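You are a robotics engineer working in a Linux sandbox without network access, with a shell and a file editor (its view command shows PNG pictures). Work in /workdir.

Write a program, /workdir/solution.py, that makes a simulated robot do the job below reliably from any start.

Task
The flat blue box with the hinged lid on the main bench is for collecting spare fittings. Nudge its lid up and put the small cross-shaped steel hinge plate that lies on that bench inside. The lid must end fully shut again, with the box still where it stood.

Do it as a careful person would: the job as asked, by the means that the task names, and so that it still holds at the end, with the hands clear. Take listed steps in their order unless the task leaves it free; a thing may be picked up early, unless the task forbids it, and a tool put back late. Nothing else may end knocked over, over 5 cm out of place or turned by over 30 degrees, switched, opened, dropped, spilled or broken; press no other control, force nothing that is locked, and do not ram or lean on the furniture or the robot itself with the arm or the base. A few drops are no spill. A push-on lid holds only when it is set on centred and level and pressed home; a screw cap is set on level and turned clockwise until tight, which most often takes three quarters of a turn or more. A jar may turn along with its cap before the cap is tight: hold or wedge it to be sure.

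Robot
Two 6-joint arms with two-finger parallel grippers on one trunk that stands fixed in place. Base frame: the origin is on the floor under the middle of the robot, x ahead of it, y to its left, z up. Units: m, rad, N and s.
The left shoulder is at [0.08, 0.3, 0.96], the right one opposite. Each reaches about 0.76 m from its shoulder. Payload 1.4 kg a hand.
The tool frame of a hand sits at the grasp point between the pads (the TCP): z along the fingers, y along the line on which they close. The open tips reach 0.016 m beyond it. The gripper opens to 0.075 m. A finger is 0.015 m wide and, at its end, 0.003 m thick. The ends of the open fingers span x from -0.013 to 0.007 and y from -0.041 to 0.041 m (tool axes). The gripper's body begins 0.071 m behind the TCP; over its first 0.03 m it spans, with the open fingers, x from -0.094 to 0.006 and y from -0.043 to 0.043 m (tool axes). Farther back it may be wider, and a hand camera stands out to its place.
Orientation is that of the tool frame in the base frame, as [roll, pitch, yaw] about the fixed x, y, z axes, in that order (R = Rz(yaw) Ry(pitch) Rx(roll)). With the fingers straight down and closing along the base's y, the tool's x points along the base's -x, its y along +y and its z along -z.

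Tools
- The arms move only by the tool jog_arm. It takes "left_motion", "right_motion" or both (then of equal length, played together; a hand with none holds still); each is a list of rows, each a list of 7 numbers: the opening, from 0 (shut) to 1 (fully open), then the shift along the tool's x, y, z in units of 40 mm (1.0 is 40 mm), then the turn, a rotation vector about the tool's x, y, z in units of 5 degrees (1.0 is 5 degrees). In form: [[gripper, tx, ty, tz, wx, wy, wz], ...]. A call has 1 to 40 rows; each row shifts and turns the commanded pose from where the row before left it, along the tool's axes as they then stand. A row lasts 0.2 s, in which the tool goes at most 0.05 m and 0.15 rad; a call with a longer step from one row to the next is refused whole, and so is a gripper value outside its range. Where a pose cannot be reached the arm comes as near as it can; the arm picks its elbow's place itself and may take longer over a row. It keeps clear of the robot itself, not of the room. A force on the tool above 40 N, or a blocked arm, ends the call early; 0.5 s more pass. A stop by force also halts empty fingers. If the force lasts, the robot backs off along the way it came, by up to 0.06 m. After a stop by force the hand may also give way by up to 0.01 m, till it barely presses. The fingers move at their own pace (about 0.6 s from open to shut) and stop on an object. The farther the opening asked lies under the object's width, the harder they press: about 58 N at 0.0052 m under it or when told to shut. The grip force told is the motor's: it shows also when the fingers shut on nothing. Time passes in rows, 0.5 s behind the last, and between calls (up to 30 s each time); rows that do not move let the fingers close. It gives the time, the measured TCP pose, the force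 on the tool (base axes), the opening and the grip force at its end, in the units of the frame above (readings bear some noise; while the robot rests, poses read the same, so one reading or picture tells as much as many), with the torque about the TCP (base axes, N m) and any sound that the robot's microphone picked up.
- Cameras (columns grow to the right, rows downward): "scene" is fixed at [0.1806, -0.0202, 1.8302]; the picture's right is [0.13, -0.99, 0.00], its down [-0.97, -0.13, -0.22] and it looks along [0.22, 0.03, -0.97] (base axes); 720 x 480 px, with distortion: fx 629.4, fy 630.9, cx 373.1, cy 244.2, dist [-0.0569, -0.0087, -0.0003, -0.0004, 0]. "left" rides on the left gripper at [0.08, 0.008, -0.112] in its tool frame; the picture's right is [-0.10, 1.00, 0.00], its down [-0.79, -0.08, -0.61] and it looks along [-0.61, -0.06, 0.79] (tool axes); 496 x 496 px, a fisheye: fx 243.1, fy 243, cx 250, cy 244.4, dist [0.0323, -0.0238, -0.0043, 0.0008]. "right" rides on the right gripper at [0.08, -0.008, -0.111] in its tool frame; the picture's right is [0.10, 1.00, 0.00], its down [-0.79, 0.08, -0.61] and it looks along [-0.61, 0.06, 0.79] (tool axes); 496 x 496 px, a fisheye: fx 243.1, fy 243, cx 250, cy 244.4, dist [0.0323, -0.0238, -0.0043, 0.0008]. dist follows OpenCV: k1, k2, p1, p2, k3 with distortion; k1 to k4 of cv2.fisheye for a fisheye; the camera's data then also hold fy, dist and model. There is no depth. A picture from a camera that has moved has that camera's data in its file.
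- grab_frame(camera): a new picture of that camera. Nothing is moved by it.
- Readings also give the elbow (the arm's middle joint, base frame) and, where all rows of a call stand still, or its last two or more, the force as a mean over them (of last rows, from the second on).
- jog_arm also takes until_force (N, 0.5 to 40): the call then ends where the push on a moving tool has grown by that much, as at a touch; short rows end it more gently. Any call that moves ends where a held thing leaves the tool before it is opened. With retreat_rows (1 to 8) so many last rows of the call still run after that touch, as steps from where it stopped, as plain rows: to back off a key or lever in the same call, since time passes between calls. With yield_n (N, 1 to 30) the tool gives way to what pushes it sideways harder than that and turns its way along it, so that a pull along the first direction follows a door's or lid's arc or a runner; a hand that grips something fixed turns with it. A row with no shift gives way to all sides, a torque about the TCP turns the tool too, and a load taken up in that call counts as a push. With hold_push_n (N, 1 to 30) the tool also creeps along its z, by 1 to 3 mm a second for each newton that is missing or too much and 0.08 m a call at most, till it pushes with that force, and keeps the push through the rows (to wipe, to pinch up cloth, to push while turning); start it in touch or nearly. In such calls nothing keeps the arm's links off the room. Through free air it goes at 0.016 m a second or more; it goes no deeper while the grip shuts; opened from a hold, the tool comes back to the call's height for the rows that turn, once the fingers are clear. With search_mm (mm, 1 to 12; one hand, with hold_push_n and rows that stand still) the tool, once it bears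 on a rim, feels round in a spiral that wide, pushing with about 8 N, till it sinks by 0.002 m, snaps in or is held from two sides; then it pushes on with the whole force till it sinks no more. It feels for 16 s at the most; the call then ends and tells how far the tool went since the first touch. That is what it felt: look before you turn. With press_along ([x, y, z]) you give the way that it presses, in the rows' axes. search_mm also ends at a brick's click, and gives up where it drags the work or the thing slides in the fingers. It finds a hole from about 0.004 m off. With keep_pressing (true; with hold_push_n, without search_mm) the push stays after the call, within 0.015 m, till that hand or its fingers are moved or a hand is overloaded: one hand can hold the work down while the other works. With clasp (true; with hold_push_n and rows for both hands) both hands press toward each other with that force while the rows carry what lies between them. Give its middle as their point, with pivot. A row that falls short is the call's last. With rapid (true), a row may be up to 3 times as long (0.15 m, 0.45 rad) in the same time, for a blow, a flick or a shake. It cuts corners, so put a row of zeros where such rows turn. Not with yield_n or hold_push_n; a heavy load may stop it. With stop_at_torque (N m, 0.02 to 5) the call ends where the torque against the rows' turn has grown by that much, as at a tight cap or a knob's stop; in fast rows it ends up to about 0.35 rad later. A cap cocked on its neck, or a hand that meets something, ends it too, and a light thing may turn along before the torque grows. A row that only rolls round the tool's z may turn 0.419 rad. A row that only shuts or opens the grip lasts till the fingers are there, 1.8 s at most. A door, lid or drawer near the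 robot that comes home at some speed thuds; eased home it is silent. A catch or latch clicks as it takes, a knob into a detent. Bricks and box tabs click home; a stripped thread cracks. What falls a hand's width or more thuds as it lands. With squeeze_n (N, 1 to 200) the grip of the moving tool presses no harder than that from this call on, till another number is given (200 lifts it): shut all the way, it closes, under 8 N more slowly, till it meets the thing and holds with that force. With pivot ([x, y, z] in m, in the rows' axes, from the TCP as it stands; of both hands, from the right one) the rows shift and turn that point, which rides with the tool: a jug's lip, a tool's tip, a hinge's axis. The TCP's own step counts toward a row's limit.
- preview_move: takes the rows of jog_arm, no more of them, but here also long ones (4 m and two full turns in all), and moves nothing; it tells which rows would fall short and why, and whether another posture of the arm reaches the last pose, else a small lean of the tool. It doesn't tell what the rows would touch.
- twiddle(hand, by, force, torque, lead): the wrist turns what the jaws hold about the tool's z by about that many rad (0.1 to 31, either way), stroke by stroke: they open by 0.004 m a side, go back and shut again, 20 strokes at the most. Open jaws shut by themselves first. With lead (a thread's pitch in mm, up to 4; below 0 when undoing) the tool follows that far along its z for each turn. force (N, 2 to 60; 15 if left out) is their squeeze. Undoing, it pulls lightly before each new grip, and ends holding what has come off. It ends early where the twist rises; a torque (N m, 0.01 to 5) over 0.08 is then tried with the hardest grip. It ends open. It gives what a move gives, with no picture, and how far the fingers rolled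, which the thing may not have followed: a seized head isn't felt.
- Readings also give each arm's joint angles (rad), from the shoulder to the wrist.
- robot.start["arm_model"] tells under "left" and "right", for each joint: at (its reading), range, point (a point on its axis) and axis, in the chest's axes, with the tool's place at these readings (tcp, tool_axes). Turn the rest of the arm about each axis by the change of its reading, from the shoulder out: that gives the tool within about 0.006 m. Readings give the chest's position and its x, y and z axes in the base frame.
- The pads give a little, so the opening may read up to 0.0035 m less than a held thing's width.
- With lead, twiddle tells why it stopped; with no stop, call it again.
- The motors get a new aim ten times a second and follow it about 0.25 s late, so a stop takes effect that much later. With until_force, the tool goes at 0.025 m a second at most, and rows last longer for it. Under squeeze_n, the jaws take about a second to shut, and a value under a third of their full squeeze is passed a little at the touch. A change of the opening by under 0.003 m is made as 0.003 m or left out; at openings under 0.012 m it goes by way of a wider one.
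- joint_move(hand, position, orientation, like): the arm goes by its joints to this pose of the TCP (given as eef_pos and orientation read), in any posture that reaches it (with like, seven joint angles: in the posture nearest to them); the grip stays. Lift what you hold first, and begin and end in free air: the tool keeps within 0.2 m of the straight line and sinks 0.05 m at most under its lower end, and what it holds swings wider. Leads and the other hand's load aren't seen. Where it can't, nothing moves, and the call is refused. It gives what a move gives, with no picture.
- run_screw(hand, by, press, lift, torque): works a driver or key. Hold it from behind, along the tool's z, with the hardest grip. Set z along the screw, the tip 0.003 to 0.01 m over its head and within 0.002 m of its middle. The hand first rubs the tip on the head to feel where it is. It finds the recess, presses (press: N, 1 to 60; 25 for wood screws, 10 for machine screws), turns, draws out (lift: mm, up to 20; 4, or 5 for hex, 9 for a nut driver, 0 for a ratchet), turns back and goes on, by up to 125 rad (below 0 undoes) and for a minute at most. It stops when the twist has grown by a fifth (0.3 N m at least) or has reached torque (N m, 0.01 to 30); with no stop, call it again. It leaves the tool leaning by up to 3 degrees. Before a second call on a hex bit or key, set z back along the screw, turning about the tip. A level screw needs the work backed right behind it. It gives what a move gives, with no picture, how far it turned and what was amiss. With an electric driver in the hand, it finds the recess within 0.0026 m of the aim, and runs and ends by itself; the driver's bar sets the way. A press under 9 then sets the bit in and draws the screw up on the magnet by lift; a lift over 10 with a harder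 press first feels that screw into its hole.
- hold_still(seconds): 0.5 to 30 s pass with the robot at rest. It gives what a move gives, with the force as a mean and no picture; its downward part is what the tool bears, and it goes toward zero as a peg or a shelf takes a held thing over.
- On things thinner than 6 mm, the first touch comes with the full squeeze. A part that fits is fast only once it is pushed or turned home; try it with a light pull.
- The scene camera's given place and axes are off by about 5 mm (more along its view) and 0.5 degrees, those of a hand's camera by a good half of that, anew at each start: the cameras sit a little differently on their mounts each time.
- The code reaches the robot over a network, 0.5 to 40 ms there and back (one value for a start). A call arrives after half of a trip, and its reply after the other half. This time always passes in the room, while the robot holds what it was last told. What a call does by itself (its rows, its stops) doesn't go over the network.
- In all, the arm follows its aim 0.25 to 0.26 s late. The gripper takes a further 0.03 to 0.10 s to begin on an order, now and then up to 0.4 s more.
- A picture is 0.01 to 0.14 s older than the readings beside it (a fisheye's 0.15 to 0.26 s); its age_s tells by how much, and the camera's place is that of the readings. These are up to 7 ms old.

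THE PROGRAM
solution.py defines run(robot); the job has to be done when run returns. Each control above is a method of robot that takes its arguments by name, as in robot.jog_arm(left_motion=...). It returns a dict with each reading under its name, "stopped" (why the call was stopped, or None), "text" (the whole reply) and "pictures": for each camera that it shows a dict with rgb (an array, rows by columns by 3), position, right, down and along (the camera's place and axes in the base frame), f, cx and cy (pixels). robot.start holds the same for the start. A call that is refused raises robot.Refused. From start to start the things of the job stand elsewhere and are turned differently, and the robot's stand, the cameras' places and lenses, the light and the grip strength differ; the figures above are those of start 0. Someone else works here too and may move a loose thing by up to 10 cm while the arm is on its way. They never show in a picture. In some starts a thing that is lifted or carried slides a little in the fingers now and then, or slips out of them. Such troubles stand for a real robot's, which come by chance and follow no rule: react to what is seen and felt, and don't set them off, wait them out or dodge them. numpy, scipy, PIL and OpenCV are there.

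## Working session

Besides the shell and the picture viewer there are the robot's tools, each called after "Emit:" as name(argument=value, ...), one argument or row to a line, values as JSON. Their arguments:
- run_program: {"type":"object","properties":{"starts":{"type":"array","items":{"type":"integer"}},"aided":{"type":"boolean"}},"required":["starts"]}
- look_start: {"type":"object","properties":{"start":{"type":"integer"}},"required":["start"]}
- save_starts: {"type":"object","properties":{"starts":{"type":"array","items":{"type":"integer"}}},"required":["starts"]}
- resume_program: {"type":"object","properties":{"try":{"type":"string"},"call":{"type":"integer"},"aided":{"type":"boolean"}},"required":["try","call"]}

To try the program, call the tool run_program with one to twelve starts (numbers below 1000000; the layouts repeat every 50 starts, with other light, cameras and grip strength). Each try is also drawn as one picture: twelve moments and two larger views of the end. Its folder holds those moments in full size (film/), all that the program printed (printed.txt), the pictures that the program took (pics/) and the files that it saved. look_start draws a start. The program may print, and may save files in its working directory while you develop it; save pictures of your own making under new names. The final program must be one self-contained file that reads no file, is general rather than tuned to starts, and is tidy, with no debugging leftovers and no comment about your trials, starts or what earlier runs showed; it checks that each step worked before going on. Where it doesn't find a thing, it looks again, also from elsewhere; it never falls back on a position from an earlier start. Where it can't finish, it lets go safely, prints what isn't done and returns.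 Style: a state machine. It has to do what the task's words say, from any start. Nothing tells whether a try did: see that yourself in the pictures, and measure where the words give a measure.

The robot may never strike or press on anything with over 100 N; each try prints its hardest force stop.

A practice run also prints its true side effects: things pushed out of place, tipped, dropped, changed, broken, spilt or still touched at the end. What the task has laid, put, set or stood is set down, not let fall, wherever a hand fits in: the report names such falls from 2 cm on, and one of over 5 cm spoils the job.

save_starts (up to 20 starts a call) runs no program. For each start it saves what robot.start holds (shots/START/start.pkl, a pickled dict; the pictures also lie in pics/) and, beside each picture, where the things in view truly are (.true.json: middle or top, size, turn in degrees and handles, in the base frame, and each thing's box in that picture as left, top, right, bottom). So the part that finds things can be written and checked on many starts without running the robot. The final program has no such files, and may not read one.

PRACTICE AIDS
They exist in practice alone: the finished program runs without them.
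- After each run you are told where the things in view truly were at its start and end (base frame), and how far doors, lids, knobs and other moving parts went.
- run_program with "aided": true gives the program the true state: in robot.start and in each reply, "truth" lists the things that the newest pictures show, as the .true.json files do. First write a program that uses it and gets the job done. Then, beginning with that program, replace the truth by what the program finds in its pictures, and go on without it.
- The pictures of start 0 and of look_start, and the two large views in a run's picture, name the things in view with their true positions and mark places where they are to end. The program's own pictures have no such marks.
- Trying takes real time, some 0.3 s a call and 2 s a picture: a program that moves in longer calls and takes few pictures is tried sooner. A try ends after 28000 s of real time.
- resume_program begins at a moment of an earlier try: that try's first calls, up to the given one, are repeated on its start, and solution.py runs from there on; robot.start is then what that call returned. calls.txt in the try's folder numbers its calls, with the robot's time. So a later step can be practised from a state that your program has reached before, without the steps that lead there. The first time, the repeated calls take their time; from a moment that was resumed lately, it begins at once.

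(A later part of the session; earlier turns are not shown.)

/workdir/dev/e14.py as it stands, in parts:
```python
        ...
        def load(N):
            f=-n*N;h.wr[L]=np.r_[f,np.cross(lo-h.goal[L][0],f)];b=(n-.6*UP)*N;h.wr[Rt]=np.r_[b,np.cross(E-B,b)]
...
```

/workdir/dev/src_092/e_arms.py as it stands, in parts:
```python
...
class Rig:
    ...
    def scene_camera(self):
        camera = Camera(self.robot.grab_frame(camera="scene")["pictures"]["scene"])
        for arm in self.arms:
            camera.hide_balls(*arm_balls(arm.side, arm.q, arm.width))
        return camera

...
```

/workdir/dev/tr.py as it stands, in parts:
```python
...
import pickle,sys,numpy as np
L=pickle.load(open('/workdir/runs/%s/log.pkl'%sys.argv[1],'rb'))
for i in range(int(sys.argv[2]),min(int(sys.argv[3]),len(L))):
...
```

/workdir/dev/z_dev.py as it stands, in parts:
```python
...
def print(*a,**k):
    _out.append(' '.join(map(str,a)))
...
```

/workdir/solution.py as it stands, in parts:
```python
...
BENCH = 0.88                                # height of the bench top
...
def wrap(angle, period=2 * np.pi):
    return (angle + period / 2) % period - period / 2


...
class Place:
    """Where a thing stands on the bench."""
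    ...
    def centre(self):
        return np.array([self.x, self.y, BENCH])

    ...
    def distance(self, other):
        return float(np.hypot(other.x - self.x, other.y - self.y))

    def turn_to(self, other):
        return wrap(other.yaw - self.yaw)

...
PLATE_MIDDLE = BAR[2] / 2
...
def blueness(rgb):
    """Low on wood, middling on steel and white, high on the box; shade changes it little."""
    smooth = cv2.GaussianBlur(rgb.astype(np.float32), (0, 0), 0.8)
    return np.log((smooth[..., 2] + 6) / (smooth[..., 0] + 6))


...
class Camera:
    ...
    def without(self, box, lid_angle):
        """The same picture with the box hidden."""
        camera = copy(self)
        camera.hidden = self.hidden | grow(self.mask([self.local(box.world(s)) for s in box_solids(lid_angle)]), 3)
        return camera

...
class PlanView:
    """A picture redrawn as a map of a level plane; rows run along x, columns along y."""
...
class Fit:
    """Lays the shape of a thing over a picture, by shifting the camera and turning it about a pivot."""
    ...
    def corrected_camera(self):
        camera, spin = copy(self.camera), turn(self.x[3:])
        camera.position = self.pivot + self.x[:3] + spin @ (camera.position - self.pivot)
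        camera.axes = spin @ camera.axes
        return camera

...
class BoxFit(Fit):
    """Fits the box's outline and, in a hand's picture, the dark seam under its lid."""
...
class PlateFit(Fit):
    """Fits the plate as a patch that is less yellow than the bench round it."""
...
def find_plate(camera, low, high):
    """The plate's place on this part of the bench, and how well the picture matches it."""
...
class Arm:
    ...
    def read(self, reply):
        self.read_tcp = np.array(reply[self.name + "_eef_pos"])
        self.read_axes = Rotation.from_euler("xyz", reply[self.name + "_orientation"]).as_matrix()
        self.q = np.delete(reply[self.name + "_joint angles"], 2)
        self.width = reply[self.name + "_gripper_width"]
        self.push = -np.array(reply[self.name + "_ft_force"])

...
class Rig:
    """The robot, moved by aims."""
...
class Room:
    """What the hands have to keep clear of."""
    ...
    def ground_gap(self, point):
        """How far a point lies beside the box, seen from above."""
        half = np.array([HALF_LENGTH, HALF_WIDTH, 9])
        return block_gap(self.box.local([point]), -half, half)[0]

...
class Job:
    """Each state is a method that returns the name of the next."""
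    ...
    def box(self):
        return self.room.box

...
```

```bash
cd /workdir; cat src/d_vision.py
```

```text
# ---------------------------------------------------------------- pictures

def sample(image, points):
    return map_coordinates(image, [points[..., 1], points[..., 0]], order=1, mode="nearest")


def grow(mask, pixels):
    return cv2.dilate(mask, cv2.getStructuringElement(cv2.MORPH_ELLIPSE, (2 * pixels + 1,) * 2))


def blueness(rgb):
    """Low on wood, middling on steel and white, high on the box; shade changes it little."""
    smooth = cv2.GaussianBlur(rgb.astype(np.float32), (0, 0), 0.8)
    return np.log((smooth[..., 2] + 6) / (smooth[..., 0] + 6))


def contour_points(solid):
    """The points of a convex solid (camera axes) that make its outline, and the way to its middle."""
    middle = unit(solid.mean(0))
    across = unit(np.cross(middle, [0.3, 0.9, 0.1]))
    flat = np.c_[solid @ across, solid @ np.cross(middle, across)] / np.maximum(solid @ middle, 1e-3)[:, None]
    return solid[cv2.convexHull((flat * 1000).astype(np.float32), returnPoints=False)[:, 0]], middle


def angle_outside(solid, rays):
    points, middle = contour_points(solid)
    normals = unit(np.cross(points, np.roll(points, -1, 0)))
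    return (rays @ (normals * -np.sign(normals @ middle)[:, None]).T).max(1)


class Camera:
    def __init__(self, picture):
        self.rgb = picture["rgb"]
        self.position = np.array(picture["position"], float)
        left, _, right = np.linalg.svd(np.c_[picture["right"], picture["down"], picture["along"]])
        self.axes = left @ right
        self.focal = np.array([picture["f"], picture.get("fy", picture["f"])])
        self.middle = np.array([picture["cx"], picture["cy"]])
        self.distortion = np.array(picture["dist"], float)
        self.fisheye = picture["model"] == "fisheye"
        self.hidden = np.zeros(self.rgb.shape[:2], np.uint8)      # pixels that are left out

    def stretch(self, radius):
        k = self.distortion if self.fisheye else self.distortion[[0, 1, 4]]
        return np.polyval(np.r_[k[::-1], 1], np.minimum(radius, 1.45) ** 2)

    def rays(self, pixels):
        flat = (np.reshape(pixels, (-1, 2)) - self.middle) / self.focal
        seen = np.linalg.norm(flat, axis=1) + 1e-12
        radius = seen
        for _ in range(12):
            radius = seen / self.stretch(radius)
        angle = radius if self.fisheye else np.arctan(radius)
        return np.c_[flat * (np.sin(angle) / seen)[:, None], np.cos(angle)]

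    def pixels(self, points):
        """Pixels of points that are given in the camera's axes."""
        points = np.reshape(points, (-1, 3))
        off_axis = np.linalg.norm(points[:, :2], axis=1) + 1e-12
        angle = np.minimum(np.arctan2(off_axis, points[:, 2]), 1.45)
        radius = angle if self.fisheye else np.tan(angle)
        return points[:, :2] * (radius * self.stretch(radius) / off_axis)[:, None] * self.focal + self.middle

    def local(self, points):
        return (points - self.position) @ self.axes

    def shows(self, points):
        """Which of these points lie well within the picture."""
        pixels = self.pixels(self.local(points))
        return ((pixels > 30) & (pixels < np.array(self.hidden.shape[::-1]) - 30)).all(1)

    def mask(self, solids):
        """The pixels that convex solids (camera axes) cover."""
        mask = np.zeros_like(self.hidden)
        for solid in solids:
            points = contour_points(solid)[0]
            edge = self.pixels(np.linspace(points, np.roll(points, -1, 0), 6, endpoint=False, axis=1))
            cv2.fillPoly(mask, [edge.round().astype(np.int32)], 1)
        return mask

    def without(self, box, lid_angle):
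        """The same picture with the box hidden."""
        camera = copy(self)
        camera.hidden = self.hidden | grow(self.mask([self.local(box.world(s)) for s in box_solids(lid_angle)]), 3)
        return camera

    def hide_balls(self, centres, radii):
        points = self.local(centres)
        for pixel, radius in zip(self.pixels(points), (radii + 0.015) * self.focal[0] / points[:, 2]):
            cv2.circle(self.hidden, (int(pixel[0]), int(pixel[1])), int(radius), 1, -1)


class PlanView:
    """A picture redrawn as a map of a level plane; rows run along x, columns along y."""

    def __init__(self, camera, height, low, high, step):
        self.eye, self.low, self.step = camera.position, np.array(low, float), step
        x, y = np.meshgrid(*[np.arange(a, b, step) for a, b in zip(low, high)], indexing="ij")
        self.points = np.dstack([x, y, np.full(x.shape, height)])
        self.map = camera.pixels(camera.local(self.points)).reshape(*x.shape, 2).astype(np.float32)
        self.rgb = cv2.remap(camera.rgb, self.map, None, cv2.INTER_LINEAR, borderMode=cv2.BORDER_REPLICATE)
        self.seen = self.carry(1 - camera.hidden) > 0

    def carry(self, image):
        return cv2.remap(image, self.map, None, cv2.INTER_NEAREST)

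    def position(self, row, column):
        return self.low + self.step * np.array([row, column])


def blue_outline(camera, near):
    """Edge points of the blue thing that lies in the mask, and the pixels that it covers."""
    rgb = camera.rgb.astype(np.float32)
    blue, light = blueness(rgb), rgb.mean(2)
    lit = light > 22
    inside = blue[lit & (near > 0) & (camera.hidden == 0)]
    points, covered = [np.zeros((0, 2))], np.zeros_like(near)
    others = blue[(light > 60) & (near == 0) & (blue < np.percentile(inside, 85) - 0.15)] if len(inside) > 200 else []
    if len(others) < 200:
        return points[0], covered
    neutral = np.percentile(others, 90)
    own = np.median(inside[inside > neutral + 0.1]) if (inside > neutral + 0.1).sum() > 100 else neutral + 0.3
    level = max(neutral + 0.4 * (own - neutral), own - 0.35)
    count, labels = cv2.connectedComponents(
        cv2.morphologyEx(((blue > level) & lit).astype(np.uint8), cv2.MORPH_OPEN, np.ones((3, 3))))
    votes = np.bincount(labels[(blue > own - 0.05) & (near > 0)], minlength=count)
    votes[0] = 0
    contrast = cv2.GaussianBlur(rgb[..., 2] - rgb[..., 0], (0, 0), 0.6)
    offsets = np.arange(-4, 4.01, 0.25)
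    for label in np.nonzero(votes > max(60, 0.04 * votes.max()))[0]:
        part = (labels == label).astype(np.uint8)
        covered |= part
        contour = max(cv2.findContours(part, cv2.RETR_EXTERNAL, cv2.CHAIN_APPROX_NONE)[0], key=len)[:, 0]
        contour = gaussian_filter1d(contour.astype(float), 2.5, axis=0, mode="wrap")
        normal = unit(np.roll(contour, -1, 0) - np.roll(contour, 1, 0))[:, ::-1] * [-1, 1]
        across = contour[:, None] + normal[:, None] * offsets[:, None]
        profile = sample(contrast, across)
        fall = np.clip(-np.diff(profile), 0, None) ** 2
        edge = contour + normal * (fall @ (offsets[:-1] + 0.125) / (fall.sum(1) + 1e-9))[:, None]
        sound = ((profile[:, 0] - profile[:, -1] > 15) & (sample(light, across[:, -1]) > 25)
                 & (edge > 4).all(1) & (edge < np.array(light.shape[::-1]) - 5).all(1)
                 & (sample(camera.hidden, edge) == 0))
        if camera.fisheye:
            sound &= np.linalg.norm(edge - camera.middle, axis=1) < 250
        points.append(edge[sound])
    return np.vstack(points)[::2], covered


class Fit:
    """Lays the shape of a thing over a picture, by shifting the camera and turning it about a pivot."""

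    def __init__(self, camera, pivot, thing, guess, spread):
        self.camera, self.pivot, self.thing = camera, pivot, thing
        self.guess, self.spread = np.array(guess, float), np.array(spread, float)
        self.x = self.guess.copy()

    def in_camera(self, points, x):
        spin = turn(x[3:])
        position = self.pivot + x[:3] + spin @ (self.camera.position - self.pivot)
        return (self.thing.world(points) - position) @ spin @ self.camera.axes

    def outside(self, solids, rays, x):
        """By how many pixels the rays pass outside the solids."""
        return np.min([angle_outside(self.in_camera(solid, x), rays) for solid in solids], 0) * self.camera.focal[0]

    def improve(self, errors, slope, weights):
        normal = slope.T @ (weights[:, None] * slope) + np.diag(self.spread ** -2)
        self.x = self.x - np.linalg.solve(
            normal, slope.T @ (weights * errors) + (self.x - self.guess) / self.spread ** 2)

    def corrected_camera(self):
        camera, spin = copy(self.camera), turn(self.x[3:])
        camera.position = self.pivot + self.x[:3] + spin @ (camera.position - self.pivot)
        camera.axes = spin @ camera.axes
        return camera

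    def place(self):
        """Where the thing stands if the camera is where it is said to be."""
        centre = self.pivot + turn(self.x[3:]).T @ (self.thing.centre - self.pivot - self.x[:3])
        return Place(centre[0], centre[1], wrap(self.thing.yaw - self.x[5]))


class BoxFit(Fit):
    """Fits the box's outline and, in a hand's picture, the dark seam under its lid."""

    def __init__(self, camera, pivot, box, lid_angle, guess, spread):
        super().__init__(camera, pivot, box, guess, spread)
        self.lid_angle, self.solids = lid_angle, box_solids(lid_angle)
        self.seam = with_lid(SEAM_POINTS, lid_angle / 2)
        near = camera.mask([self.in_camera(solid, self.x) for solid in self.solids])
        edge, self.covered = blue_outline(camera, grow(near, 10))
        self.edge_rays = camera.rays(edge)
        self.seam_index, self.seam_rays = np.zeros(0, int), np.zeros((0, 3))
        self.solve([30, 20, 14, 10, 7, 5, 4, 3, 2.5, 2])
        if camera.fisheye:
            self.drop_grazed_edges()
            for reach in (6, 3):
                if lid_angle <= AJAR:
                    self.find_seam(reach)
                self.solve([4, 3, 2])
        self.solve([1.5, 1.5])
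        errors = self.errors(self.x)
        self.matches = int((abs(errors) < 1.5).sum())
        self.sound = self.matches > np.clip(0.55 * len(errors), 60, 90)

    def errors(self, x):
        """How many pixels each edge point and seam point lies off the shape."""
        points, along = self.seam[self.seam_index], SEAM_DIRECTIONS[self.seam_index]
        planes = unit(np.cross(self.in_camera(points, x), self.in_camera(points + along, x)))
        return np.r_[self.outside(self.solids, self.edge_rays, x),
                     (planes * self.seam_rays).sum(1) * self.camera.focal[0]]

    def solve(self, scales):
        for scale in scales:
            errors, slope = linearise(self.errors, self.x)
            self.improve(errors, slope, (1 + (errors / scale) ** 2) ** -2 / scale ** 2)

    def pixels(self, points):
        return self.camera.pixels(self.in_camera(points, self.x))

    @property
    def eye(self):
        return self.thing.local(self.corrected_camera().position)

    @property
    def seam_facing(self):
        """How squarely the camera sees the wall at each point of the seam."""
        return (unit(self.eye - SEAM_POINTS) * np.cross(SEAM_DIRECTIONS, UP)).sum(1)

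    def drop_grazed_edges(self):
        """A wall that is seen at a grazing angle mirrors the bench, and its foot can't be made out."""
        rays = self.edge_rays
        ways = rays @ self.corrected_camera().axes.T @ self.thing.axes
        foot = self.eye - ways * (self.eye[2] / np.minimum(ways[:, 2:], -0.01))
        core = np.array([HALF_LENGTH - 0.024, HALF_WIDTH - 0.024, 0])
        facing = -((unit(foot - np.clip(foot, -core, core)) - 0.12 * UP) * ways).sum(1)
        off_lid = self.outside(self.solids[len(BASE_SOLIDS):], rays, self.x)
        on_base = self.outside(BASE_SOLIDS[:1], rays, self.x) < np.minimum(off_lid + 2, 8)
        self.edge_rays = rays[~(on_base & (abs(foot) < core + 0.045).all(1) & (facing < 0.45))]

    def find_seam(self, reach):
        """Looks for the seam's dark line within so many pixels of where the shape has it."""
        camera, light = self.camera, self.camera.rgb.astype(np.float32).mean(2)
        pixels = self.pixels(self.seam)
        up, along = (unit(self.pixels(self.seam + 0.001 * way) - pixels) for way in (UP, SEAM_DIRECTIONS))
        flank = 2.5 + np.linalg.norm(self.pixels(SEAM_POINTS) - pixels, axis=1, keepdims=True)
        offsets = np.arange(-reach, reach + 0.01, 0.25)

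        def profile(shift):
            line = pixels[:, None] + up[:, None] * (offsets + shift)[..., None]
            return np.mean([sample(light, line + k * along[:, None]) for k in range(-2, 3)], 0)

        middle = profile(0)
        darkness = (np.minimum(profile(-flank), profile(flank)) - middle) / (middle + 20)
        best = darkness.argmax(1)
        found = pixels + up * offsets[best][:, None]
        sound = ((self.seam_facing > 0.2) & (darkness.max(1) > 0.08) & (best > 0) & (best < len(offsets) - 1)
                 & (sample(camera.hidden, found) == 0) & (sample(self.covered, found + up * (flank + 1.5)) > 0))
        self.seam_index, self.seam_rays = np.nonzero(sound)[0], camera.rays(found[sound])

    def gap_height(self):
        """How high the dark band under the lid is on the tab's side, or None if that is out of sight."""
        points = SEAM_POINTS[(SEAM_POINTS[:, 1] > 0.03) & (self.seam_facing > 0.5)]
        heights = np.arange(-0.008, 0.0141, 0.0005)
        pixels = self.pixels(points[:, None] + heights[:, None] * UP).reshape(len(points), len(heights), 2)
        light = sample(self.camera.rgb[..., 2].astype(np.float32), pixels[~sample(self.camera.hidden, pixels).any(1)])
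        if len(light) < 4:
            return None
        wall = np.minimum(light[:, :5].mean(1), light[:, -5:].mean(1))
        return float(np.median(np.clip(1 - light / wall[:, None], 0, 0.5).sum(1))) * 0.001

    def tab_votes(self):
        """How many more edge points fit the shape as it is than the shape turned half round."""
        errors = [self.outside([solid * [flip, flip, 1] for solid in self.solids], self.edge_rays, self.x)
                  for flip in (1, -1)]
        return np.subtract(*np.exp(-0.5 * np.square(errors)).sum(1))


class PlateFit(Fit):
    """Fits the plate as a patch that is less yellow than the bench round it."""

    def __init__(self, camera, pivot, plate, guess, spread):
        super().__init__(camera, pivot, plate, guess, spread)
        blue, lit = blueness(camera.rgb), camera.rgb.mean(2) > 40
        self.match = 0.0
        for blur in (5, 3, 2, 1.5, 1, 1):
            near = grow(camera.mask([self.in_camera(solid, self.x) for solid in PLATE_SOLIDS]), int(6 + 2 * blur))
            rows, columns = np.nonzero((near > 0) & (camera.hidden == 0) & lit)
            if len(rows) < 400:
                return
            pixels, seen = np.c_[columns, rows][::3], blue[rows, columns][::3]
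            rays, shading = camera.rays(pixels), np.linalg.qr(np.c_[pixels, np.ones(len(pixels))])[0]

            def standard(values):
                values = values - shading @ (shading.T @ values)
                return values / (values.std() + 1e-6)

            seen = standard(np.clip(seen, *np.percentile(seen, [20, 90])))

            def errors(x):
                return standard(np.tanh(-self.outside(PLATE_GREY, rays, x) / (1.5 * blur))) - seen

            for _ in range(2):
                misfit, slope = linearise(errors, self.x)
                self.improve(misfit, slope, 1 / (1 + misfit ** 2))
        self.match = 1 - np.mean(errors(self.x) ** 2) / 2


BENCH_LOW, BENCH_HIGH = (0.25, -0.5), (0.85, 0.55)            # the part of the room that is searched


def find_blue_patch(camera):
    """The middle of the largest very blue patch over the bench and the way of its long side, or None."""
    plan = PlanView(camera, BENCH + 0.05, BENCH_LOW, BENCH_HIGH, 0.002)
    blue = np.where(plan.seen & (plan.rgb.mean(2) > 25), blueness(plan.rgb), -9).astype(np.float32)
    peak = cv2.erode(blue, np.ones((15, 15))).max()
    usual = np.median(blue[blue > -9])
    if peak < usual + 0.25:
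        return None
    _, labels, stats, _ = cv2.connectedComponentsWithStats((blue > 0.25 * usual + 0.75 * peak).astype(np.uint8))
    label = 1 + stats[1:, cv2.CC_STAT_AREA].argmax()
    middle, sides, angle = cv2.minAreaRect(np.argwhere(labels == label).astype(np.float32))
    return Place(*plan.position(*middle), np.radians(angle + 90 * (sides[1] > sides[0])))


def find_box(camera, expected, may_be_open):
    """The fit of the box in a picture from above, the way round that is expected; or None."""
    patch = find_blue_patch(camera)
    if not patch:
        return None
    guesses = [(replace(patch, yaw=patch.yaw + k * np.pi / 2), 0.0) for k in range(4)]
    if expected:
        guesses = [guess for guess in guesses if abs(expected.turn_to(guess[0])) < np.pi / 2]
    if may_be_open:
        base = patch.centre + 0.06 * expected.axes[:, 1]
        guesses += [(expected, WIDE_OPEN), (Place(base[0], base[1], expected.yaw), WIDE_OPEN)]
    fits = [BoxFit(camera, box.centre, box, lid_angle, np.zeros(6), [0.03, 0.03, 1e-4, 1e-4, 1e-4, 0.3])
            for box, lid_angle in guesses]
    return max((fit for fit in fits if fit.sound), key=lambda fit: fit.matches, default=None)


def plate_pattern(plan, yaw):
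    """The plate as it shows in the middle of a map, and a window that takes in a strip of bench round it."""
    eye = plan.eye - plan.points.mean((0, 1))
    slant = -eye[:2] / max(eye[2], np.linalg.norm(eye[:2]) / 4)
    half = round((0.038 + 0.005 * np.linalg.norm(slant)) / plan.step)
    pattern = np.zeros((2 * half + 1,) * 2, np.uint8)
    for solid in PLATE_GREY:
        points = (solid @ rot_z(yaw).T)[:, :2] + (solid[:, 2:] - PLATE_MIDDLE) * slant
        outline = cv2.convexHull((16 * (points[:, ::-1] / plan.step + half)).astype(np.int32))
        cv2.fillConvexPoly(pattern, outline, 1, shift=4)
    window = grow(pattern, round(0.009 / plan.step)).astype(np.float32)
    return cv2.GaussianBlur(pattern.astype(np.float32), (0, 0), 1.0), window / window.sum()


def match_plate(plan, blue, seen):
    """The place at which a map best shows the plate as a raised patch, and how well (1 is best)."""
    seen = seen.astype(np.float32)

    def blur(image, kernel):
        return cv2.filter2D(image, -1, kernel, borderType=cv2.BORDER_CONSTANT)

    def match(yaw, blue, seen):
        pattern, window = plate_pattern(plan, yaw)
        pattern -= (pattern * window).sum()
        share = np.maximum(blur(seen, window), 0.3)
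        mean, square = blur(blue * seen, window) / share, blur(blue * blue * seen, window) / share
        product = blur(blue * seen, pattern * window) - mean * blur(seen, pattern * window)
        spread = np.sqrt(np.maximum(square - mean ** 2, 0) + 0.03 ** 2)
        return product / spread / np.sqrt((pattern ** 2 * window).sum() * share) * (share > 0.6)

    yaws = np.radians(np.arange(0, 180, 15))
    scores = np.array([match(yaw, blue, seen) for yaw in yaws])
    index, row, column = np.unravel_index(scores.argmax(), scores.shape)
    reach = round(0.06 / plan.step)
    top, left = max(row - reach, 0), max(column - reach, 0)
    patch = np.s_[top:row + reach, left:column + reach]
    yaws = yaws[index] + np.radians(np.arange(-12, 13, 2))
    scores = np.array([match(yaw, blue[patch], seen[patch]) for yaw in yaws])
    index, row, column = np.unravel_index(scores.argmax(), scores.shape)
    return Place(*plan.position(top + row, left + column), yaws[index]), scores.max()


def find_plate(camera, low, high):
    """The plate's place on this part of the bench, and how well the picture matches it."""
    for _ in range(2):          # the second map has the plate in its middle, for which the pattern is drawn
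        plan = PlanView(camera, BENCH + PLATE_MIDDLE, low, high, 0.0015)
        plate, match = match_plate(plan, blueness(plan.rgb), plan.seen)
        low, high = plate.centre[:2] - 0.06, plate.centre[:2] + 0.06
    return plate, match


def plate_in_box(camera, box):
    """How well the picture matches the plate on the floor of the open box."""
    plan = PlanView(camera, BENCH + FLOOR + PLATE_MIDDLE, box.centre[:2] - 0.11, box.centre[:2] + 0.11, 0.0015)
    mouth = plan.carry(camera.mask([camera.local(box.world(box_ring(SEAM, 0.007)))])) > 0
    floor = (abs(box.local(plan.points)[..., :2]) < [0.098, 0.062]).all(2)
    return match_plate(plan, -blueness(plan.rgb), plan.seen & mouth & floor)[1]


def find_bench_edge(camera, box):
    """The x at which the bench's wood begins."""
    plan = PlanView(camera.without(box, 0.0), BENCH, BENCH_LOW, BENCH_HIGH, 0.003)
    blue, light = blueness(plan.rgb), np.log(plan.rgb.mean(2) + 6)
    offset = plan.points - box.centre
    sure_bench = plan.seen & (abs(offset[..., 0] - 0.02) < 0.04) & (abs(offset[..., 1]) < 0.35)
    wood = (abs(blue - np.median(blue[sure_bench])) < 0.1) & (light > np.median(light[sure_bench]) - 0.2)
    middle = plan.seen & (abs(plan.points[..., 1]) < 0.3)
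    share = (wood & middle).sum(1) / np.maximum(middle.sum(1), 1)
    return plan.position(np.cumsum(0.5 - share)[plan.points[:, 0, 0] < box.x].argmax() + 1, 0)[0]


def find_fingertip(camera, expected, toward_tip):
    """The pixel at which a dark finger ends near the expected one, or None."""
    across = np.array([-toward_tip[1], toward_tip[0]])
    i, j = np.meshgrid(np.arange(-26, 14, 0.25), np.arange(-20, 20, 0.25), indexing="ij")
    red = cv2.GaussianBlur(camera.rgb[..., 0].astype(np.float32), (0, 0), 0.6)
    light = sample(red, expected + i[..., None] * toward_tip + j[..., None] * across)
    dark, ground = np.percentile(light[:40, 50:110], 30), np.percentile(light[80:], 30)
    count, labels = cv2.connectedComponents((light < (dark + ground) / 2).astype(np.uint8))
    finger = labels == np.bincount(labels[:20, 50:110].ravel(), minlength=count + 1)[1:].argmax() + 1
    widths = finger.sum(1) * 0.25
    end = np.nonzero(widths >= 2)[0].max(initial=0)
    if ground < 1.35 * dark + 10 or not 40 <= end < len(widths) - 5 or widths[end - 16:end].max() > 14:
        return None
    last = np.s_[end - 12:end + 1]
    return expected + i[end, 0] * toward_tip + j[last][finger[last]].mean() * across


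def find_mount(camera, tcp, axes, width):
    """How far (tool axes) a hand's camera sits off its given place, by the fingertips in its picture; or None."""
    tips = np.array([[0.0035, s * (width / 2 + 0.0015), 0.0178] for s in (1, -1)])
    backs = tips + [[-0.001, s * 0.003, -0.012] for s in (1, -1)]

    def pixels(points):
        return camera.pixels(camera.local(points @ axes.T + tcp))

    found = [find_fingertip(camera, tip, unit(tip - back)) for tip, back in zip(pixels(tips), pixels(backs))]
    if any(pixel is None for pixel in found):
        return None
    errors, slope = linearise(lambda d: np.r_[(pixels(tips - d) - found).ravel() / 0.6, d / 0.003], np.zeros(3))
    return -np.linalg.lstsq(slope, errors, rcond=None)[0]
```

```bash
cd /workdir; ls runs/096_start4033/pics | grep png | sed -n '18,34p' | tr '\n' ' '; echo; ls runs/096_start4016/pics | grep png | sed -n '22,40p' | tr '\n' ' '; cat > dev/sp.py <<'E'
"""python dev/sp.py RUN FROM TO [RUN FROM TO..]: the pictures of these calls side by side"""
import pickle,sys,cv2,numpy as np
rows=[];A=sys.argv[1:]
for r,a,b in zip(A[::3],A[1::3],A[2::3]):
    L=pickle.load(open('/workdir/runs/%s/log.pkl'%r,'rb'));P=[]
    for i in range(int(a),int(b)):
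        n,k,o=L[i]
        if n=='grab_frame':
            im=o['pictures'][k['camera']]['rgb'][...,::-1]
            im=cv2.resize(im[60:400,150:490] if k['camera']=='scene' else im,(496,496)).copy();cv2.putText(im,'%s %d %s'%(r[-4:],i,k['camera']),(5,20),0,.6,(0,0,255),2);P.append(im)
    P=(P+[0*P[0]]*4)[:4];rows.append(np.hstack(P))
cv2.imwrite('/tmp/sp.png',np.vstack(rows))
E
python dev/sp.py 096_start4033 176 204 096_start4016 194 212
```

```text
138_scene.png 141_left.png 146_left.png 151_scene.png 154_left.png 158_left.png 164_left.png 177_left.png 207_scene.png 210_left.png 213_left.png 217_left.png 222_scene.png 225_left.png 228_left.png 233_left.png 238_scene.png 
126_right.png 130_left.png 131_right.png 179_scene.png 182_left.png 189_left.png 203_left.png 227_scene.png 230_left.png 233_left.png 236_scene.png 239_left.png 242_left.png 245_scene.png 248_left.png 251_left.png 254_scene.png 257_left.png 260_left.png 
```

View /tmp/sp.png

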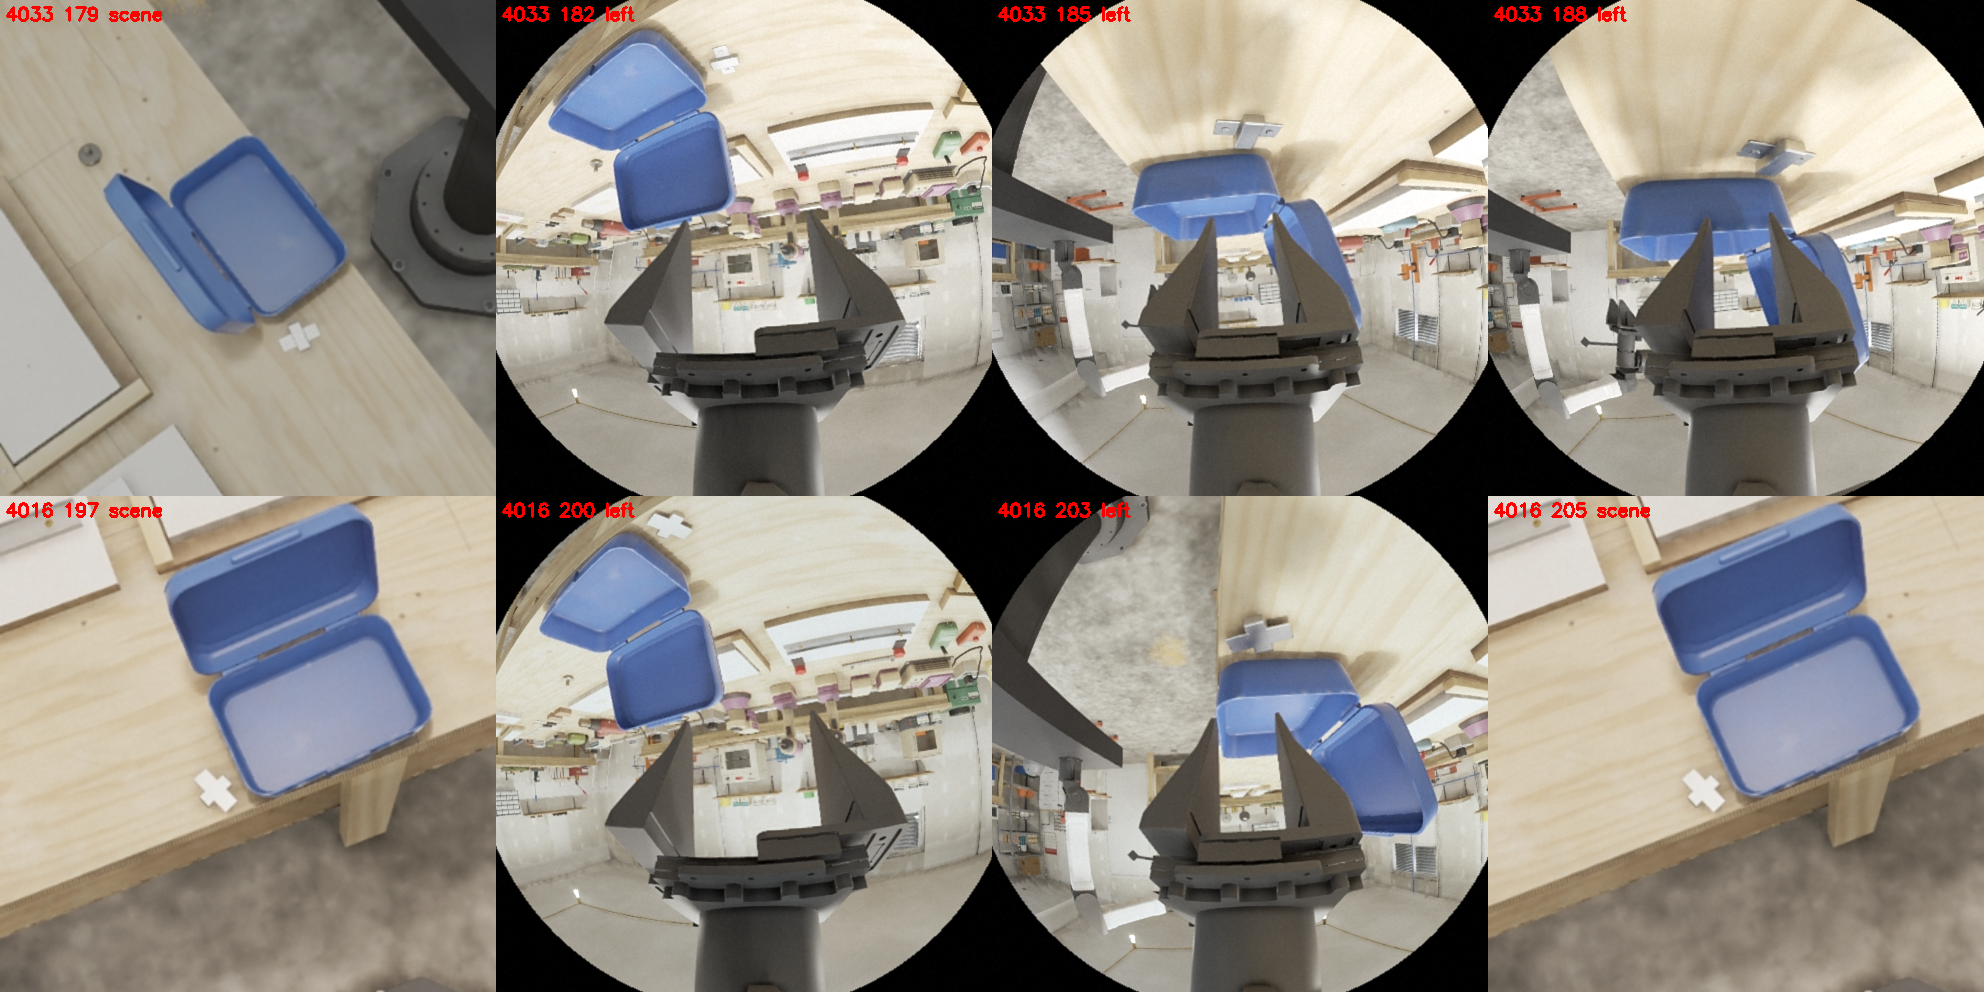

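```bash
cd /workdir; cat > dev/rp.py <<'E'
"""python dev/rp.py RUN: replays a dev run from its log and saves the inputs of every sight_plate"""
import sys,pickle,os,numpy as np
run=sys.argv[1];d='/workdir/runs/'+run;L=pickle.load(open(d+'/log.pkl','rb'))
os.makedirs('/tmp/rp/'+run,exist_ok=True);os.chdir('/tmp/rp/'+run)
G={'__name__':'sol'};import types;M=types.ModuleType('sol');sys.modules['sol']=M;exec(open(d+'/solution.py').read(),M.__dict__)
class Ref(Exception): pass
class R:
    Refused=Ref;start=L[0][2];i=0
    def __getattr__(s,n):
        def f(**k):
            R.i+=1;assert L[R.i][0]==n,(R.i,n,L[R.i][0]);return L[R.i][2]
        return f
cases=[];old=M.Job.sight_plate;hc=M.Rig.hand_camera;last={}
def hand_camera(s,arm,picture=None):
    c=hc(s,arm,picture);last['c']=dict(c.__dict__);last['i']=R.i;return c
M.Rig.hand_camera=hand_camera
def sp(s,arm):
    c=dict(run=run,error=arm.error.copy(),plate=(s.plate.x,s.plate.y,s.plate.yaw),box=(s.box.x,s.box.y,s.box.yaw),lid=s.room.lid_angle,edge=s.room.edge,ok=False)
    try: old(s,arm);c['ok']=True
    finally:
        T=[x for x in L[last['i']][2].get('truth') or [] if x['name']=='hinge plate' and 'centre' in x]
        c.update(cam=last['c'],i=last['i'],tcp=arm.read_tcp,after=arm.error.copy(),true=T[0] if T else None);cases.append(c)
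M.Job.sight_plate=sp
try: M.run(R())
except AssertionError as e: print('diverged',e)
pickle.dump(cases,open('/tmp/rp/%s.pkl'%run,'wb'));print(run,len(cases),sum(c['ok'] for c in cases))
E
nproc; for r in runs/095_* runs/096_*; do python dev/rp.py $(basename $r) 2>&1 | tail -1 | cut -c1-150 & [ $(jobs -r | wc -l) -ge 4 ] && wait -n; done; wait
```

```text
2
095_start2007 0 0
095_start4010 0 0
095_start2001 2 2
095_start4033 0 0
095_start3046 3 2
095_start4048 2 2
096_start4007 10 9
096_start4010 5 5
096_start4020 4 3
096_start4036 8 8
096_start4016 15 4
096_start4033 25 14
```

```bash
cd /workdir; cat > dev/sp2.py <<'E'
import sys,pickle,glob
exec(open('/workdir/solution.py').read().split('def run(robot)')[0])
from types import SimpleNamespace as NS
tiles=[]
for f in sorted(glob.glob('/tmp/rp/*.pkl')):
    for c in pickle.load(open(f,'rb')):
        cam=Camera.__new__(Camera);cam.__dict__.update(c['cam']);box,P=Place(*c['box']),Place(*c['plate']);near=P.centre[:2]
        bench=Fit(cam,c['tcp'],box,c['error'],np.ones(6)).corrected_camera().without(box,c['lid'])
        plate,m=find_plate(bench,near-.09,near+.09);guess=c['error']+np.r_[P.centre-plate.centre,0,0,0];cam.hidden=bench.hidden
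        fit=PlateFit(cam,c['tcp'],P,guess,[0.01,0.01,1e-5,1e-4,1e-4,0.15]);ch=fit.x-c['error']
        print(c['run'][-4:],c['i'],int(c['ok']),'found %.2f off %.0f dyaw %.0f | fit %.2f change %.0f %.2f'%(m,P.distance(plate)*1e3,np.degrees(wrap(P.turn_to(plate),np.pi)),fit.match,np.linalg.norm(ch[:3])*1e3,ch[5]),'gap %.0f'%(Room(box=box).ground_gap(P.centre)*1e3))
        if (c['run'][-4:],c['i']) in(('4033',185),('4033',188),('4016',203),('4016',211)):
            pl=PlanView(bench,BENCH+PLATE_MIDDLE,near-.09,near+.09,.0015);b=np.clip((blueness(pl.rgb)+.4)*400,0,255).astype(np.uint8)*pl.seen
            im=np.vstack([pl.rgb[...,::-1],cv2.cvtColor(b.astype(np.uint8),cv2.COLOR_GRAY2BGR)]);im=cv2.resize(im,None,fx=3,fy=3)
            r,k=(plate.centre[:2]-pl.low)/.0015*3;cv2.circle(im,(int(k),int(r)),5,(0,0,255),-1);tiles.append(im)
cv2.imwrite('/tmp/sp.png',np.hstack([t[:720,:360] for t in tiles]))
E
python dev/sp2.py
```

```text
2001 10 1 found 0.90 off 9 dyaw 2 | fit 0.96 change 8 -0.04 gap 223
2001 14 1 found 0.86 off 3 dyaw 2 | fit 0.93 change 3 -0.01 gap 223
3046 9 0 found 0.68 off 92 dyaw 4 | fit 0.93 change 91 -0.06 gap 88
3046 34 1 found 0.89 off 5 dyaw -2 | fit 0.97 change 5 0.01 gap 87
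3046 38 1 found 0.89 off 2 dyaw -1 | fit 0.96 change 2 -0.00 gap 87
4048 9 1 found 0.81 off 2 dyaw -1 | fit 0.96 change 2 -0.00 gap 61
4048 13 1 found 0.83 off 3 dyaw -1 | fit 0.96 change 3 -0.01 gap 61
4007 132 1 found 0.83 off 5 dyaw -2 | fit 0.96 change 4 -0.00 gap 216
4007 138 1 found 0.84 off 0 dyaw 0 | fit 0.96 change 1 -0.00 gap 216
4007 153 1 found 0.87 off 2 dyaw 2 | fit 0.96 change 1 -0.03 gap 216
4007 285 1 found 0.82 off 3 dyaw 0 | fit 0.93 change 4 0.00 gap 72
4007 289 1 found 0.81 off 2 dyaw 2 | fit 0.91 change 1 0.02 gap 72
4007 296 1 found 0.86 off 6 dyaw 0 | fit 0.94 change 6 0.00 gap 72
4007 405 0 found 0.81 off 63 dyaw 3 | fit 0.97 change 63 -0.03 gap 125
4007 413 1 found 0.82 off 8 dyaw 4 | fit 0.94 change 8 -0.01 gap 171
4007 418 1 found 0.81 off 2 dyaw 0 | fit 0.94 change 2 -0.01 gap 171
4007 428 1 found 0.85 off 12 dyaw -1 | fit 0.96 change 12 0.01 gap 171
4010 148 1 found 0.85 off 2 dyaw -2 | fit 0.97 change 3 0.06 gap 155
4010 152 1 found 0.86 off 2 dyaw 2 | fit 0.97 change 1 0.01 gap 155
4010 177 1 found 0.75 off 9 dyaw 2 | fit 0.93 change 8 -0.05 gap 44
4010 181 1 found 0.70 off 5 dyaw -2 | fit 0.90 change 4 0.01 gap 44
4010 196 1 found 0.77 off 11 dyaw 0 | fit 0.94 change 10 -0.01 gap 44
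4016 9 1 found 0.81 off 3 dyaw 3 | fit 0.91 change 2 -0.03 gap 151
4016 12 0 found 0.49 off 51 dyaw 30 | fit 0.62 change 52 -0.30 gap 151
4016 156 1 found 0.69 off 2 dyaw -4 | fit 0.85 change 2 -0.03 gap 193
4016 162 1 found 0.73 off 2 dyaw -4 | fit 0.89 change 2 0.01 gap 193
4016 175 1 found 0.83 off 8 dyaw -6 | fit 0.95 change 7 0.00 gap 193
4016 203 0 found 0.61 off 28 dyaw 87 | fit 0.57 change 21 -0.01 gap 30
4016 211 0 found 0.53 off 22 dyaw -82 | fit 0.57 change 17 -0.00 gap 30
4016 219 0 found 0.52 off 24 dyaw -82 | fit 0.57 change 19 0.01 gap 30
4016 227 0 found 0.53 off 26 dyaw -82 | fit 0.56 change 20 0.00 gap 30
4016 235 0 found 0.52 off 26 dyaw 86 | fit 0.56 change 20 0.01 gap 30
4016 243 0 found 0.55 off 62 dyaw 40 | fit 0.46 change 65 -0.26 gap 30
4016 251 0 found 0.52 off 24 dyaw -82 | fit 0.56 change 19 0.01 gap 30
4016 259 0 found 0.53 off 20 dyaw -82 | fit 0.57 change 15 0.00 gap 30
4016 267 0 found 0.52 off 26 dyaw -82 | fit 0.57 change 21 0.01 gap 30
4016 275 0 found 0.54 off 22 dyaw -82 | fit 0.57 change 16 -0.00 gap 30
4020 180 1 found 0.76 off 3 dyaw 0 | fit 0.93 change 4 -0.01 gap 282
4020 184 0 found 0.82 off 68 dyaw 0 | fit 0.95 change 68 -0.02 gap 282
4020 195 1 found 0.81 off 12 dyaw -2 | fit 0.91 change 12 0.05 gap 222
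4020 199 1 found 0.78 off 2 dyaw -2 | fit 0.91 change 2 -0.00 gap 222
4033 119 1 found 0.77 off 5 dyaw -2 | fit 0.90 change 6 0.02 gap 283
4033 123 0 found 0.62 off 50 dyaw 4 | fit 0.90 change 50 0.02 gap 283
4033 134 1 found 0.67 off 15 dyaw 0 | fit 0.87 change 15 0.01 gap 256
4033 140 1 found 0.65 off 3 dyaw 6 | fit 0.83 change 3 -0.00 gap 256
4033 152 1 found 0.72 off 17 dyaw 2 | fit 0.89 change 15 -0.02 gap 256
4033 185 1 found 0.62 off 22 dyaw 7 | fit 0.71 change 26 -0.19 gap 31
4033 188 0 found 0.54 off 38 dyaw -66 | fit 0.58 change 40 0.50 gap 31
4033 199 1 found 0.61 off 22 dyaw 3 | fit 0.71 change 28 -0.19 gap 31
4033 203 0 found 0.55 off 37 dyaw -66 | fit 0.57 change 37 0.48 gap 31
4033 214 1 found 0.61 off 22 dyaw 7 | fit 0.72 change 27 -0.19 gap 31
4033 220 0 found 0.53 off 52 dyaw -66 | fit 0.30 change 55 0.45 gap 31
4033 230 1 found 0.61 off 21 dyaw 11 | fit 0.71 change 26 -0.19 gap 31
4033 233 0 found 0.53 off 68 dyaw -70 | fit 0.12 change 62 -0.03 gap 31
4033 244 1 found 0.60 off 22 dyaw 7 | fit 0.72 change 27 -0.18 gap 31
4033 248 0 found 0.54 off 37 dyaw -66 | fit 0.56 change 36 0.44 gap 31
4033 259 1 found 0.61 off 23 dyaw 3 | fit 0.73 change 29 -0.20 gap 31
4033 265 0 found 0.56 off 38 dyaw -66 | fit 0.57 change 36 0.44 gap 31
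4033 275 1 found 0.62 off 22 dyaw 7 | fit 0.71 change 27 -0.19 gap 31
4033 280 0 found 0.56 off 39 dyaw -66 | fit 0.57 change 39 0.48 gap 31
4033 290 1 found 0.61 off 23 dyaw 3 | fit 0.73 change 27 -0.18 gap 31
4033 293 0 found 0.53 off 31 dyaw -52 | fit 0.54 change 29 0.34 gap 31
4033 304 1 found 0.62 off 22 dyaw 7 | fit 0.70 change 27 -0.19 gap 31
4033 307 0 found 0.57 off 38 dyaw -66 | fit 0.58 change 38 0.49 gap 31
4033 318 1 found 0.61 off 22 dyaw 7 | fit 0.71 change 27 -0.19 gap 31
4033 321 0 found 0.52 off 51 dyaw -66 | fit 0.24 change 52 0.28 gap 31
4036 9 1 found 0.88 off 7 dyaw 2 | fit 0.97 change 7 -0.06 gap 201
4036 13 1 found 0.85 off 2 dyaw 1 | fit 0.94 change 1 0.00 gap 201
4036 153 1 found 0.87 off 3 dyaw 2 | fit 0.96 change 3 -0.02 gap 194
4036 157 1 found 0.86 off 1 dyaw 0 | fit 0.93 change 2 -0.01 gap 194
4036 165 1 found 0.89 off 5 dyaw 0 | fit 0.95 change 5 -0.00 gap 194
4036 192 1 found 0.80 off 26 dyaw 2 | fit 0.90 change 26 0.03 gap 121
4036 196 1 found 0.76 off 5 dyaw 5 | fit 0.87 change 4 -0.02 gap 121
4036 205 1 found 0.84 off 14 dyaw -2 | fit 0.97 change 13 0.00 gap 121
```

View /tmp/sp.png

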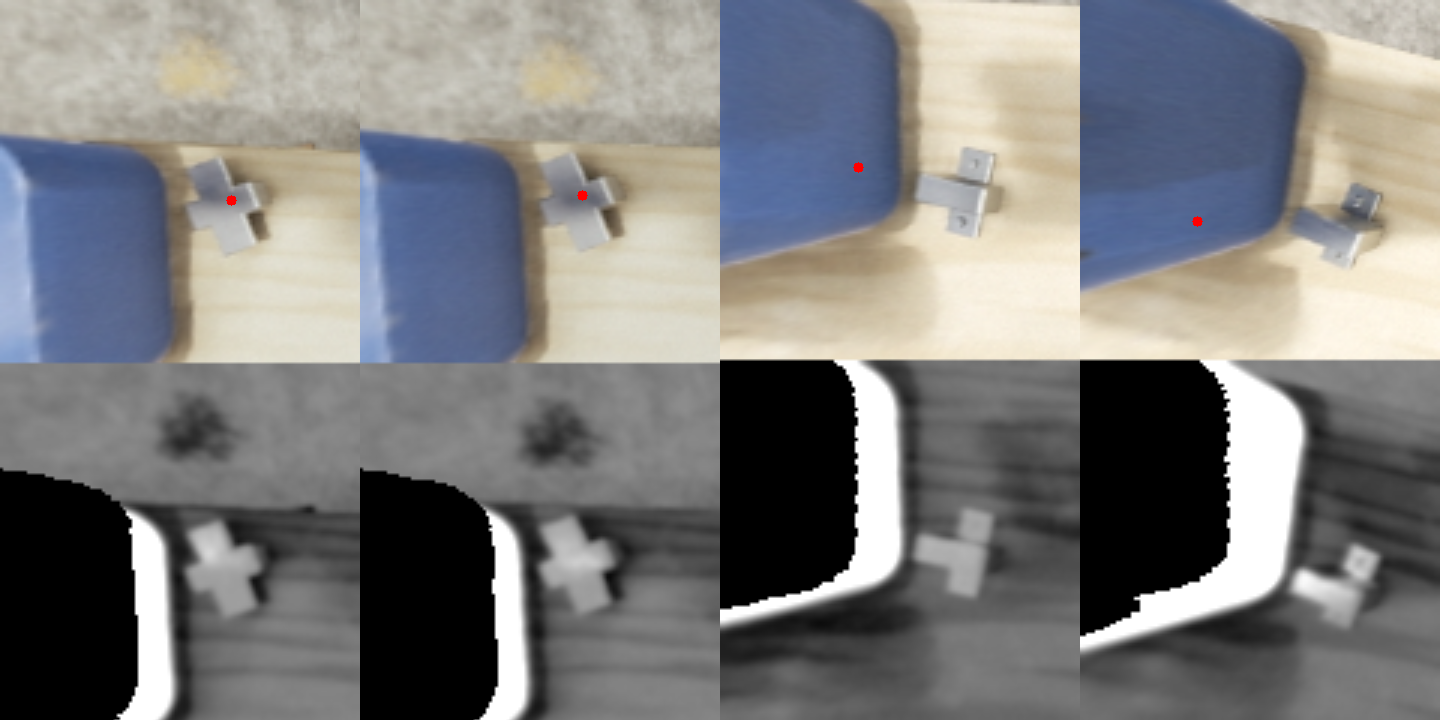

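```bash
cd /workdir; for r in $(ls -d runs/0[6-8]*_* | tail -60); do [ -f $r/log.pkl ] && grep -q "def sight_plate" $r/solution.py && [ $(stat -c %s $r/log.pkl) -gt 15000000 ] && echo $(basename $r); done | tr '\n' ' '; python - <<'E'
import pickle,numpy as np
for r,a,b in(('4007',508,515),('4033',365,372),('4036',283,289),('4016',319,325)):
    L=pickle.load(open('/workdir/runs/096_start%s/log.pkl'%r,'rb'));print('\n',r)
    for i in range(a,b):
        n,k,o=L[i];print(i,n[:4],len(k.get('left_motion',[])),'z %.0f %.0f'%(o['left_eef_pos'][2]*1e3,o['right_eef_pos'][2]*1e3),o['left_ft_force'],o['right_ft_force'],'click'*('click' in o['text']))
E
```

```text
071_start33 071_start34 073_start117 073_start139 077_start2001 077_start2018 
 4007Traceback (most recent call last):
  File "<stdin>", line 5, in <module>
KeyError: 'left_eef_pos'
```

```bash
cd /workdir; cat > dev/sp3.py <<'E'
import sys,pickle,glob,time
exec(open('/workdir/solution.py').read().split('def run(robot)')[0])
for f in sorted(glob.glob('/tmp/rp/*.pkl')):
    seen=0
    for c in pickle.load(open(f,'rb')):
        out=[]
        for new in(0,1):
            cam=Camera.__new__(Camera);cam.__dict__.update(c['cam']);box,P=Place(*c['box']),Place(*c['plate']);near=P.centre[:2]
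            bench=Fit(cam,c['tcp'],box,c['error'],np.ones(6)).corrected_camera();t=time.time()
            bf=BoxFit(cam,c['tcp'],box,c['lid'],c['error'],[.012]*3+[.07]*3) if new else None
            bench.hidden=cam.hidden=(bf.corrected_camera() if new else bench).without(box,c['lid']).hidden;t=time.time()-t
            plate,m=find_plate(bench,near-.09,near+.09);guess=c['error']+np.r_[P.centre-plate.centre,0,0,0]
            fit=PlateFit(cam,c['tcp'],P,guess,[0.01,0.01,1e-5,1e-4,1e-4,0.15]);ch=fit.x-c['error'];out.append((m,fit.match,np.linalg.norm(ch[:3])*1e3,ch[5],fit.x))
        d=np.linalg.norm(out[0][4][:3]-out[1][4][:3])*1e3
        if d>.5 or abs(out[0][1]-out[1][1])>.02 or not bf.sound:
            seen+=1
            if seen<7: print(c['run'][-4:],c['i'],' -> '.join('%.2f %.2f ch %.0f %.2f'%o[:4] for o in out),'| box sound',int(bf.sound),bf.matches,np.round((bf.x-c['error'])*1e3).astype(int),'t %.1f'%t)
E
python dev/sp3.py
```

```text
2001 10 0.90 0.96 ch 8 -0.04 -> 0.90 0.96 ch 8 -0.04 | box sound 0 13 [ -5  -8  -2 -39  10 -21] t 0.1
2001 14 0.86 0.93 ch 3 -0.01 -> 0.86 0.93 ch 3 -0.01 | box sound 0 0 [0 0 0 0 0 0] t 0.1
4007 289 0.81 0.91 ch 1 0.02 -> 0.81 0.91 ch 1 0.02 | box sound 0 28 [  0  -5  -2 -20   9   5] t 0.1
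4007 296 0.86 0.94 ch 6 0.00 -> 0.86 0.94 ch 6 0.00 | box sound 0 28 [  0  -7  -8 -22   7   3] t 0.1
4016 9 0.81 0.91 ch 2 -0.03 -> 0.81 0.91 ch 2 -0.03 | box sound 0 18 [ -5  -3   6  -8 -17 -28] t 0.1
4016 12 0.49 0.62 ch 52 -0.30 -> 0.49 0.62 ch 52 -0.30 | box sound 0 0 [0 0 0 0 0 0] t 0.1
4016 203 0.61 0.57 ch 21 -0.01 -> 0.62 0.77 ch 21 0.00 | box sound 1 180 [-16 -17   7  25 -28  37] t 0.1
4016 211 0.53 0.57 ch 17 -0.00 -> 0.63 0.76 ch 17 0.01 | box sound 1 180 [-14 -15   6  16 -28  31] t 0.1
4016 219 0.52 0.57 ch 19 0.01 -> 0.64 0.77 ch 18 0.01 | box sound 1 177 [-15 -16   6  18 -30  35] t 0.1
4016 227 0.53 0.56 ch 20 0.00 -> 0.64 0.77 ch 20 0.01 | box sound 1 178 [-16 -16   7  21 -29  41] t 0.1
4020 180 0.76 0.93 ch 4 -0.01 -> 0.76 0.93 ch 4 -0.01 | box sound 0 0 [0 0 0 0 0 0] t 0.1
4020 184 0.82 0.95 ch 68 -0.02 -> 0.82 0.95 ch 68 -0.02 | box sound 0 0 [0 0 0 0 0 0] t 0.1
4020 195 0.81 0.91 ch 12 0.05 -> 0.81 0.91 ch 12 0.05 | box sound 0 49 [-9  0  6  2 22  3] t 0.1
4020 199 0.78 0.91 ch 2 -0.00 -> 0.78 0.91 ch 2 -0.00 | box sound 0 15 [ -10  -14    1   26  -15 -151] t 0.1
4033 119 0.77 0.90 ch 6 0.02 -> 0.77 0.90 ch 6 0.02 | box sound 0 47 [ -2  -1   0 -17  27 -20] t 0.1
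4033 123 0.62 0.90 ch 50 0.02 -> 0.62 0.90 ch 50 0.02 | box sound 0 13 [ -2  -1   1 -15   0 -18] t 0.1
4033 140 0.65 0.83 ch 3 -0.00 -> 0.65 0.83 ch 3 -0.00 | box sound 0 0 [0 0 0 0 0 0] t 0.1
4033 152 0.72 0.89 ch 15 -0.02 -> 0.72 0.89 ch 15 -0.02 | box sound 0 0 [0 0 0 0 0 0] t 0.1
4033 185 0.62 0.71 ch 26 -0.19 -> 0.74 0.88 ch 28 -0.00 | box sound 1 186 [ -9 -17   6  -8 -26  37] t 0.1
4033 188 0.54 0.58 ch 40 0.50 -> 0.65 0.78 ch 46 0.25 | box sound 1 192 [-25 -32   4  -2 -17 221] t 0.1
```

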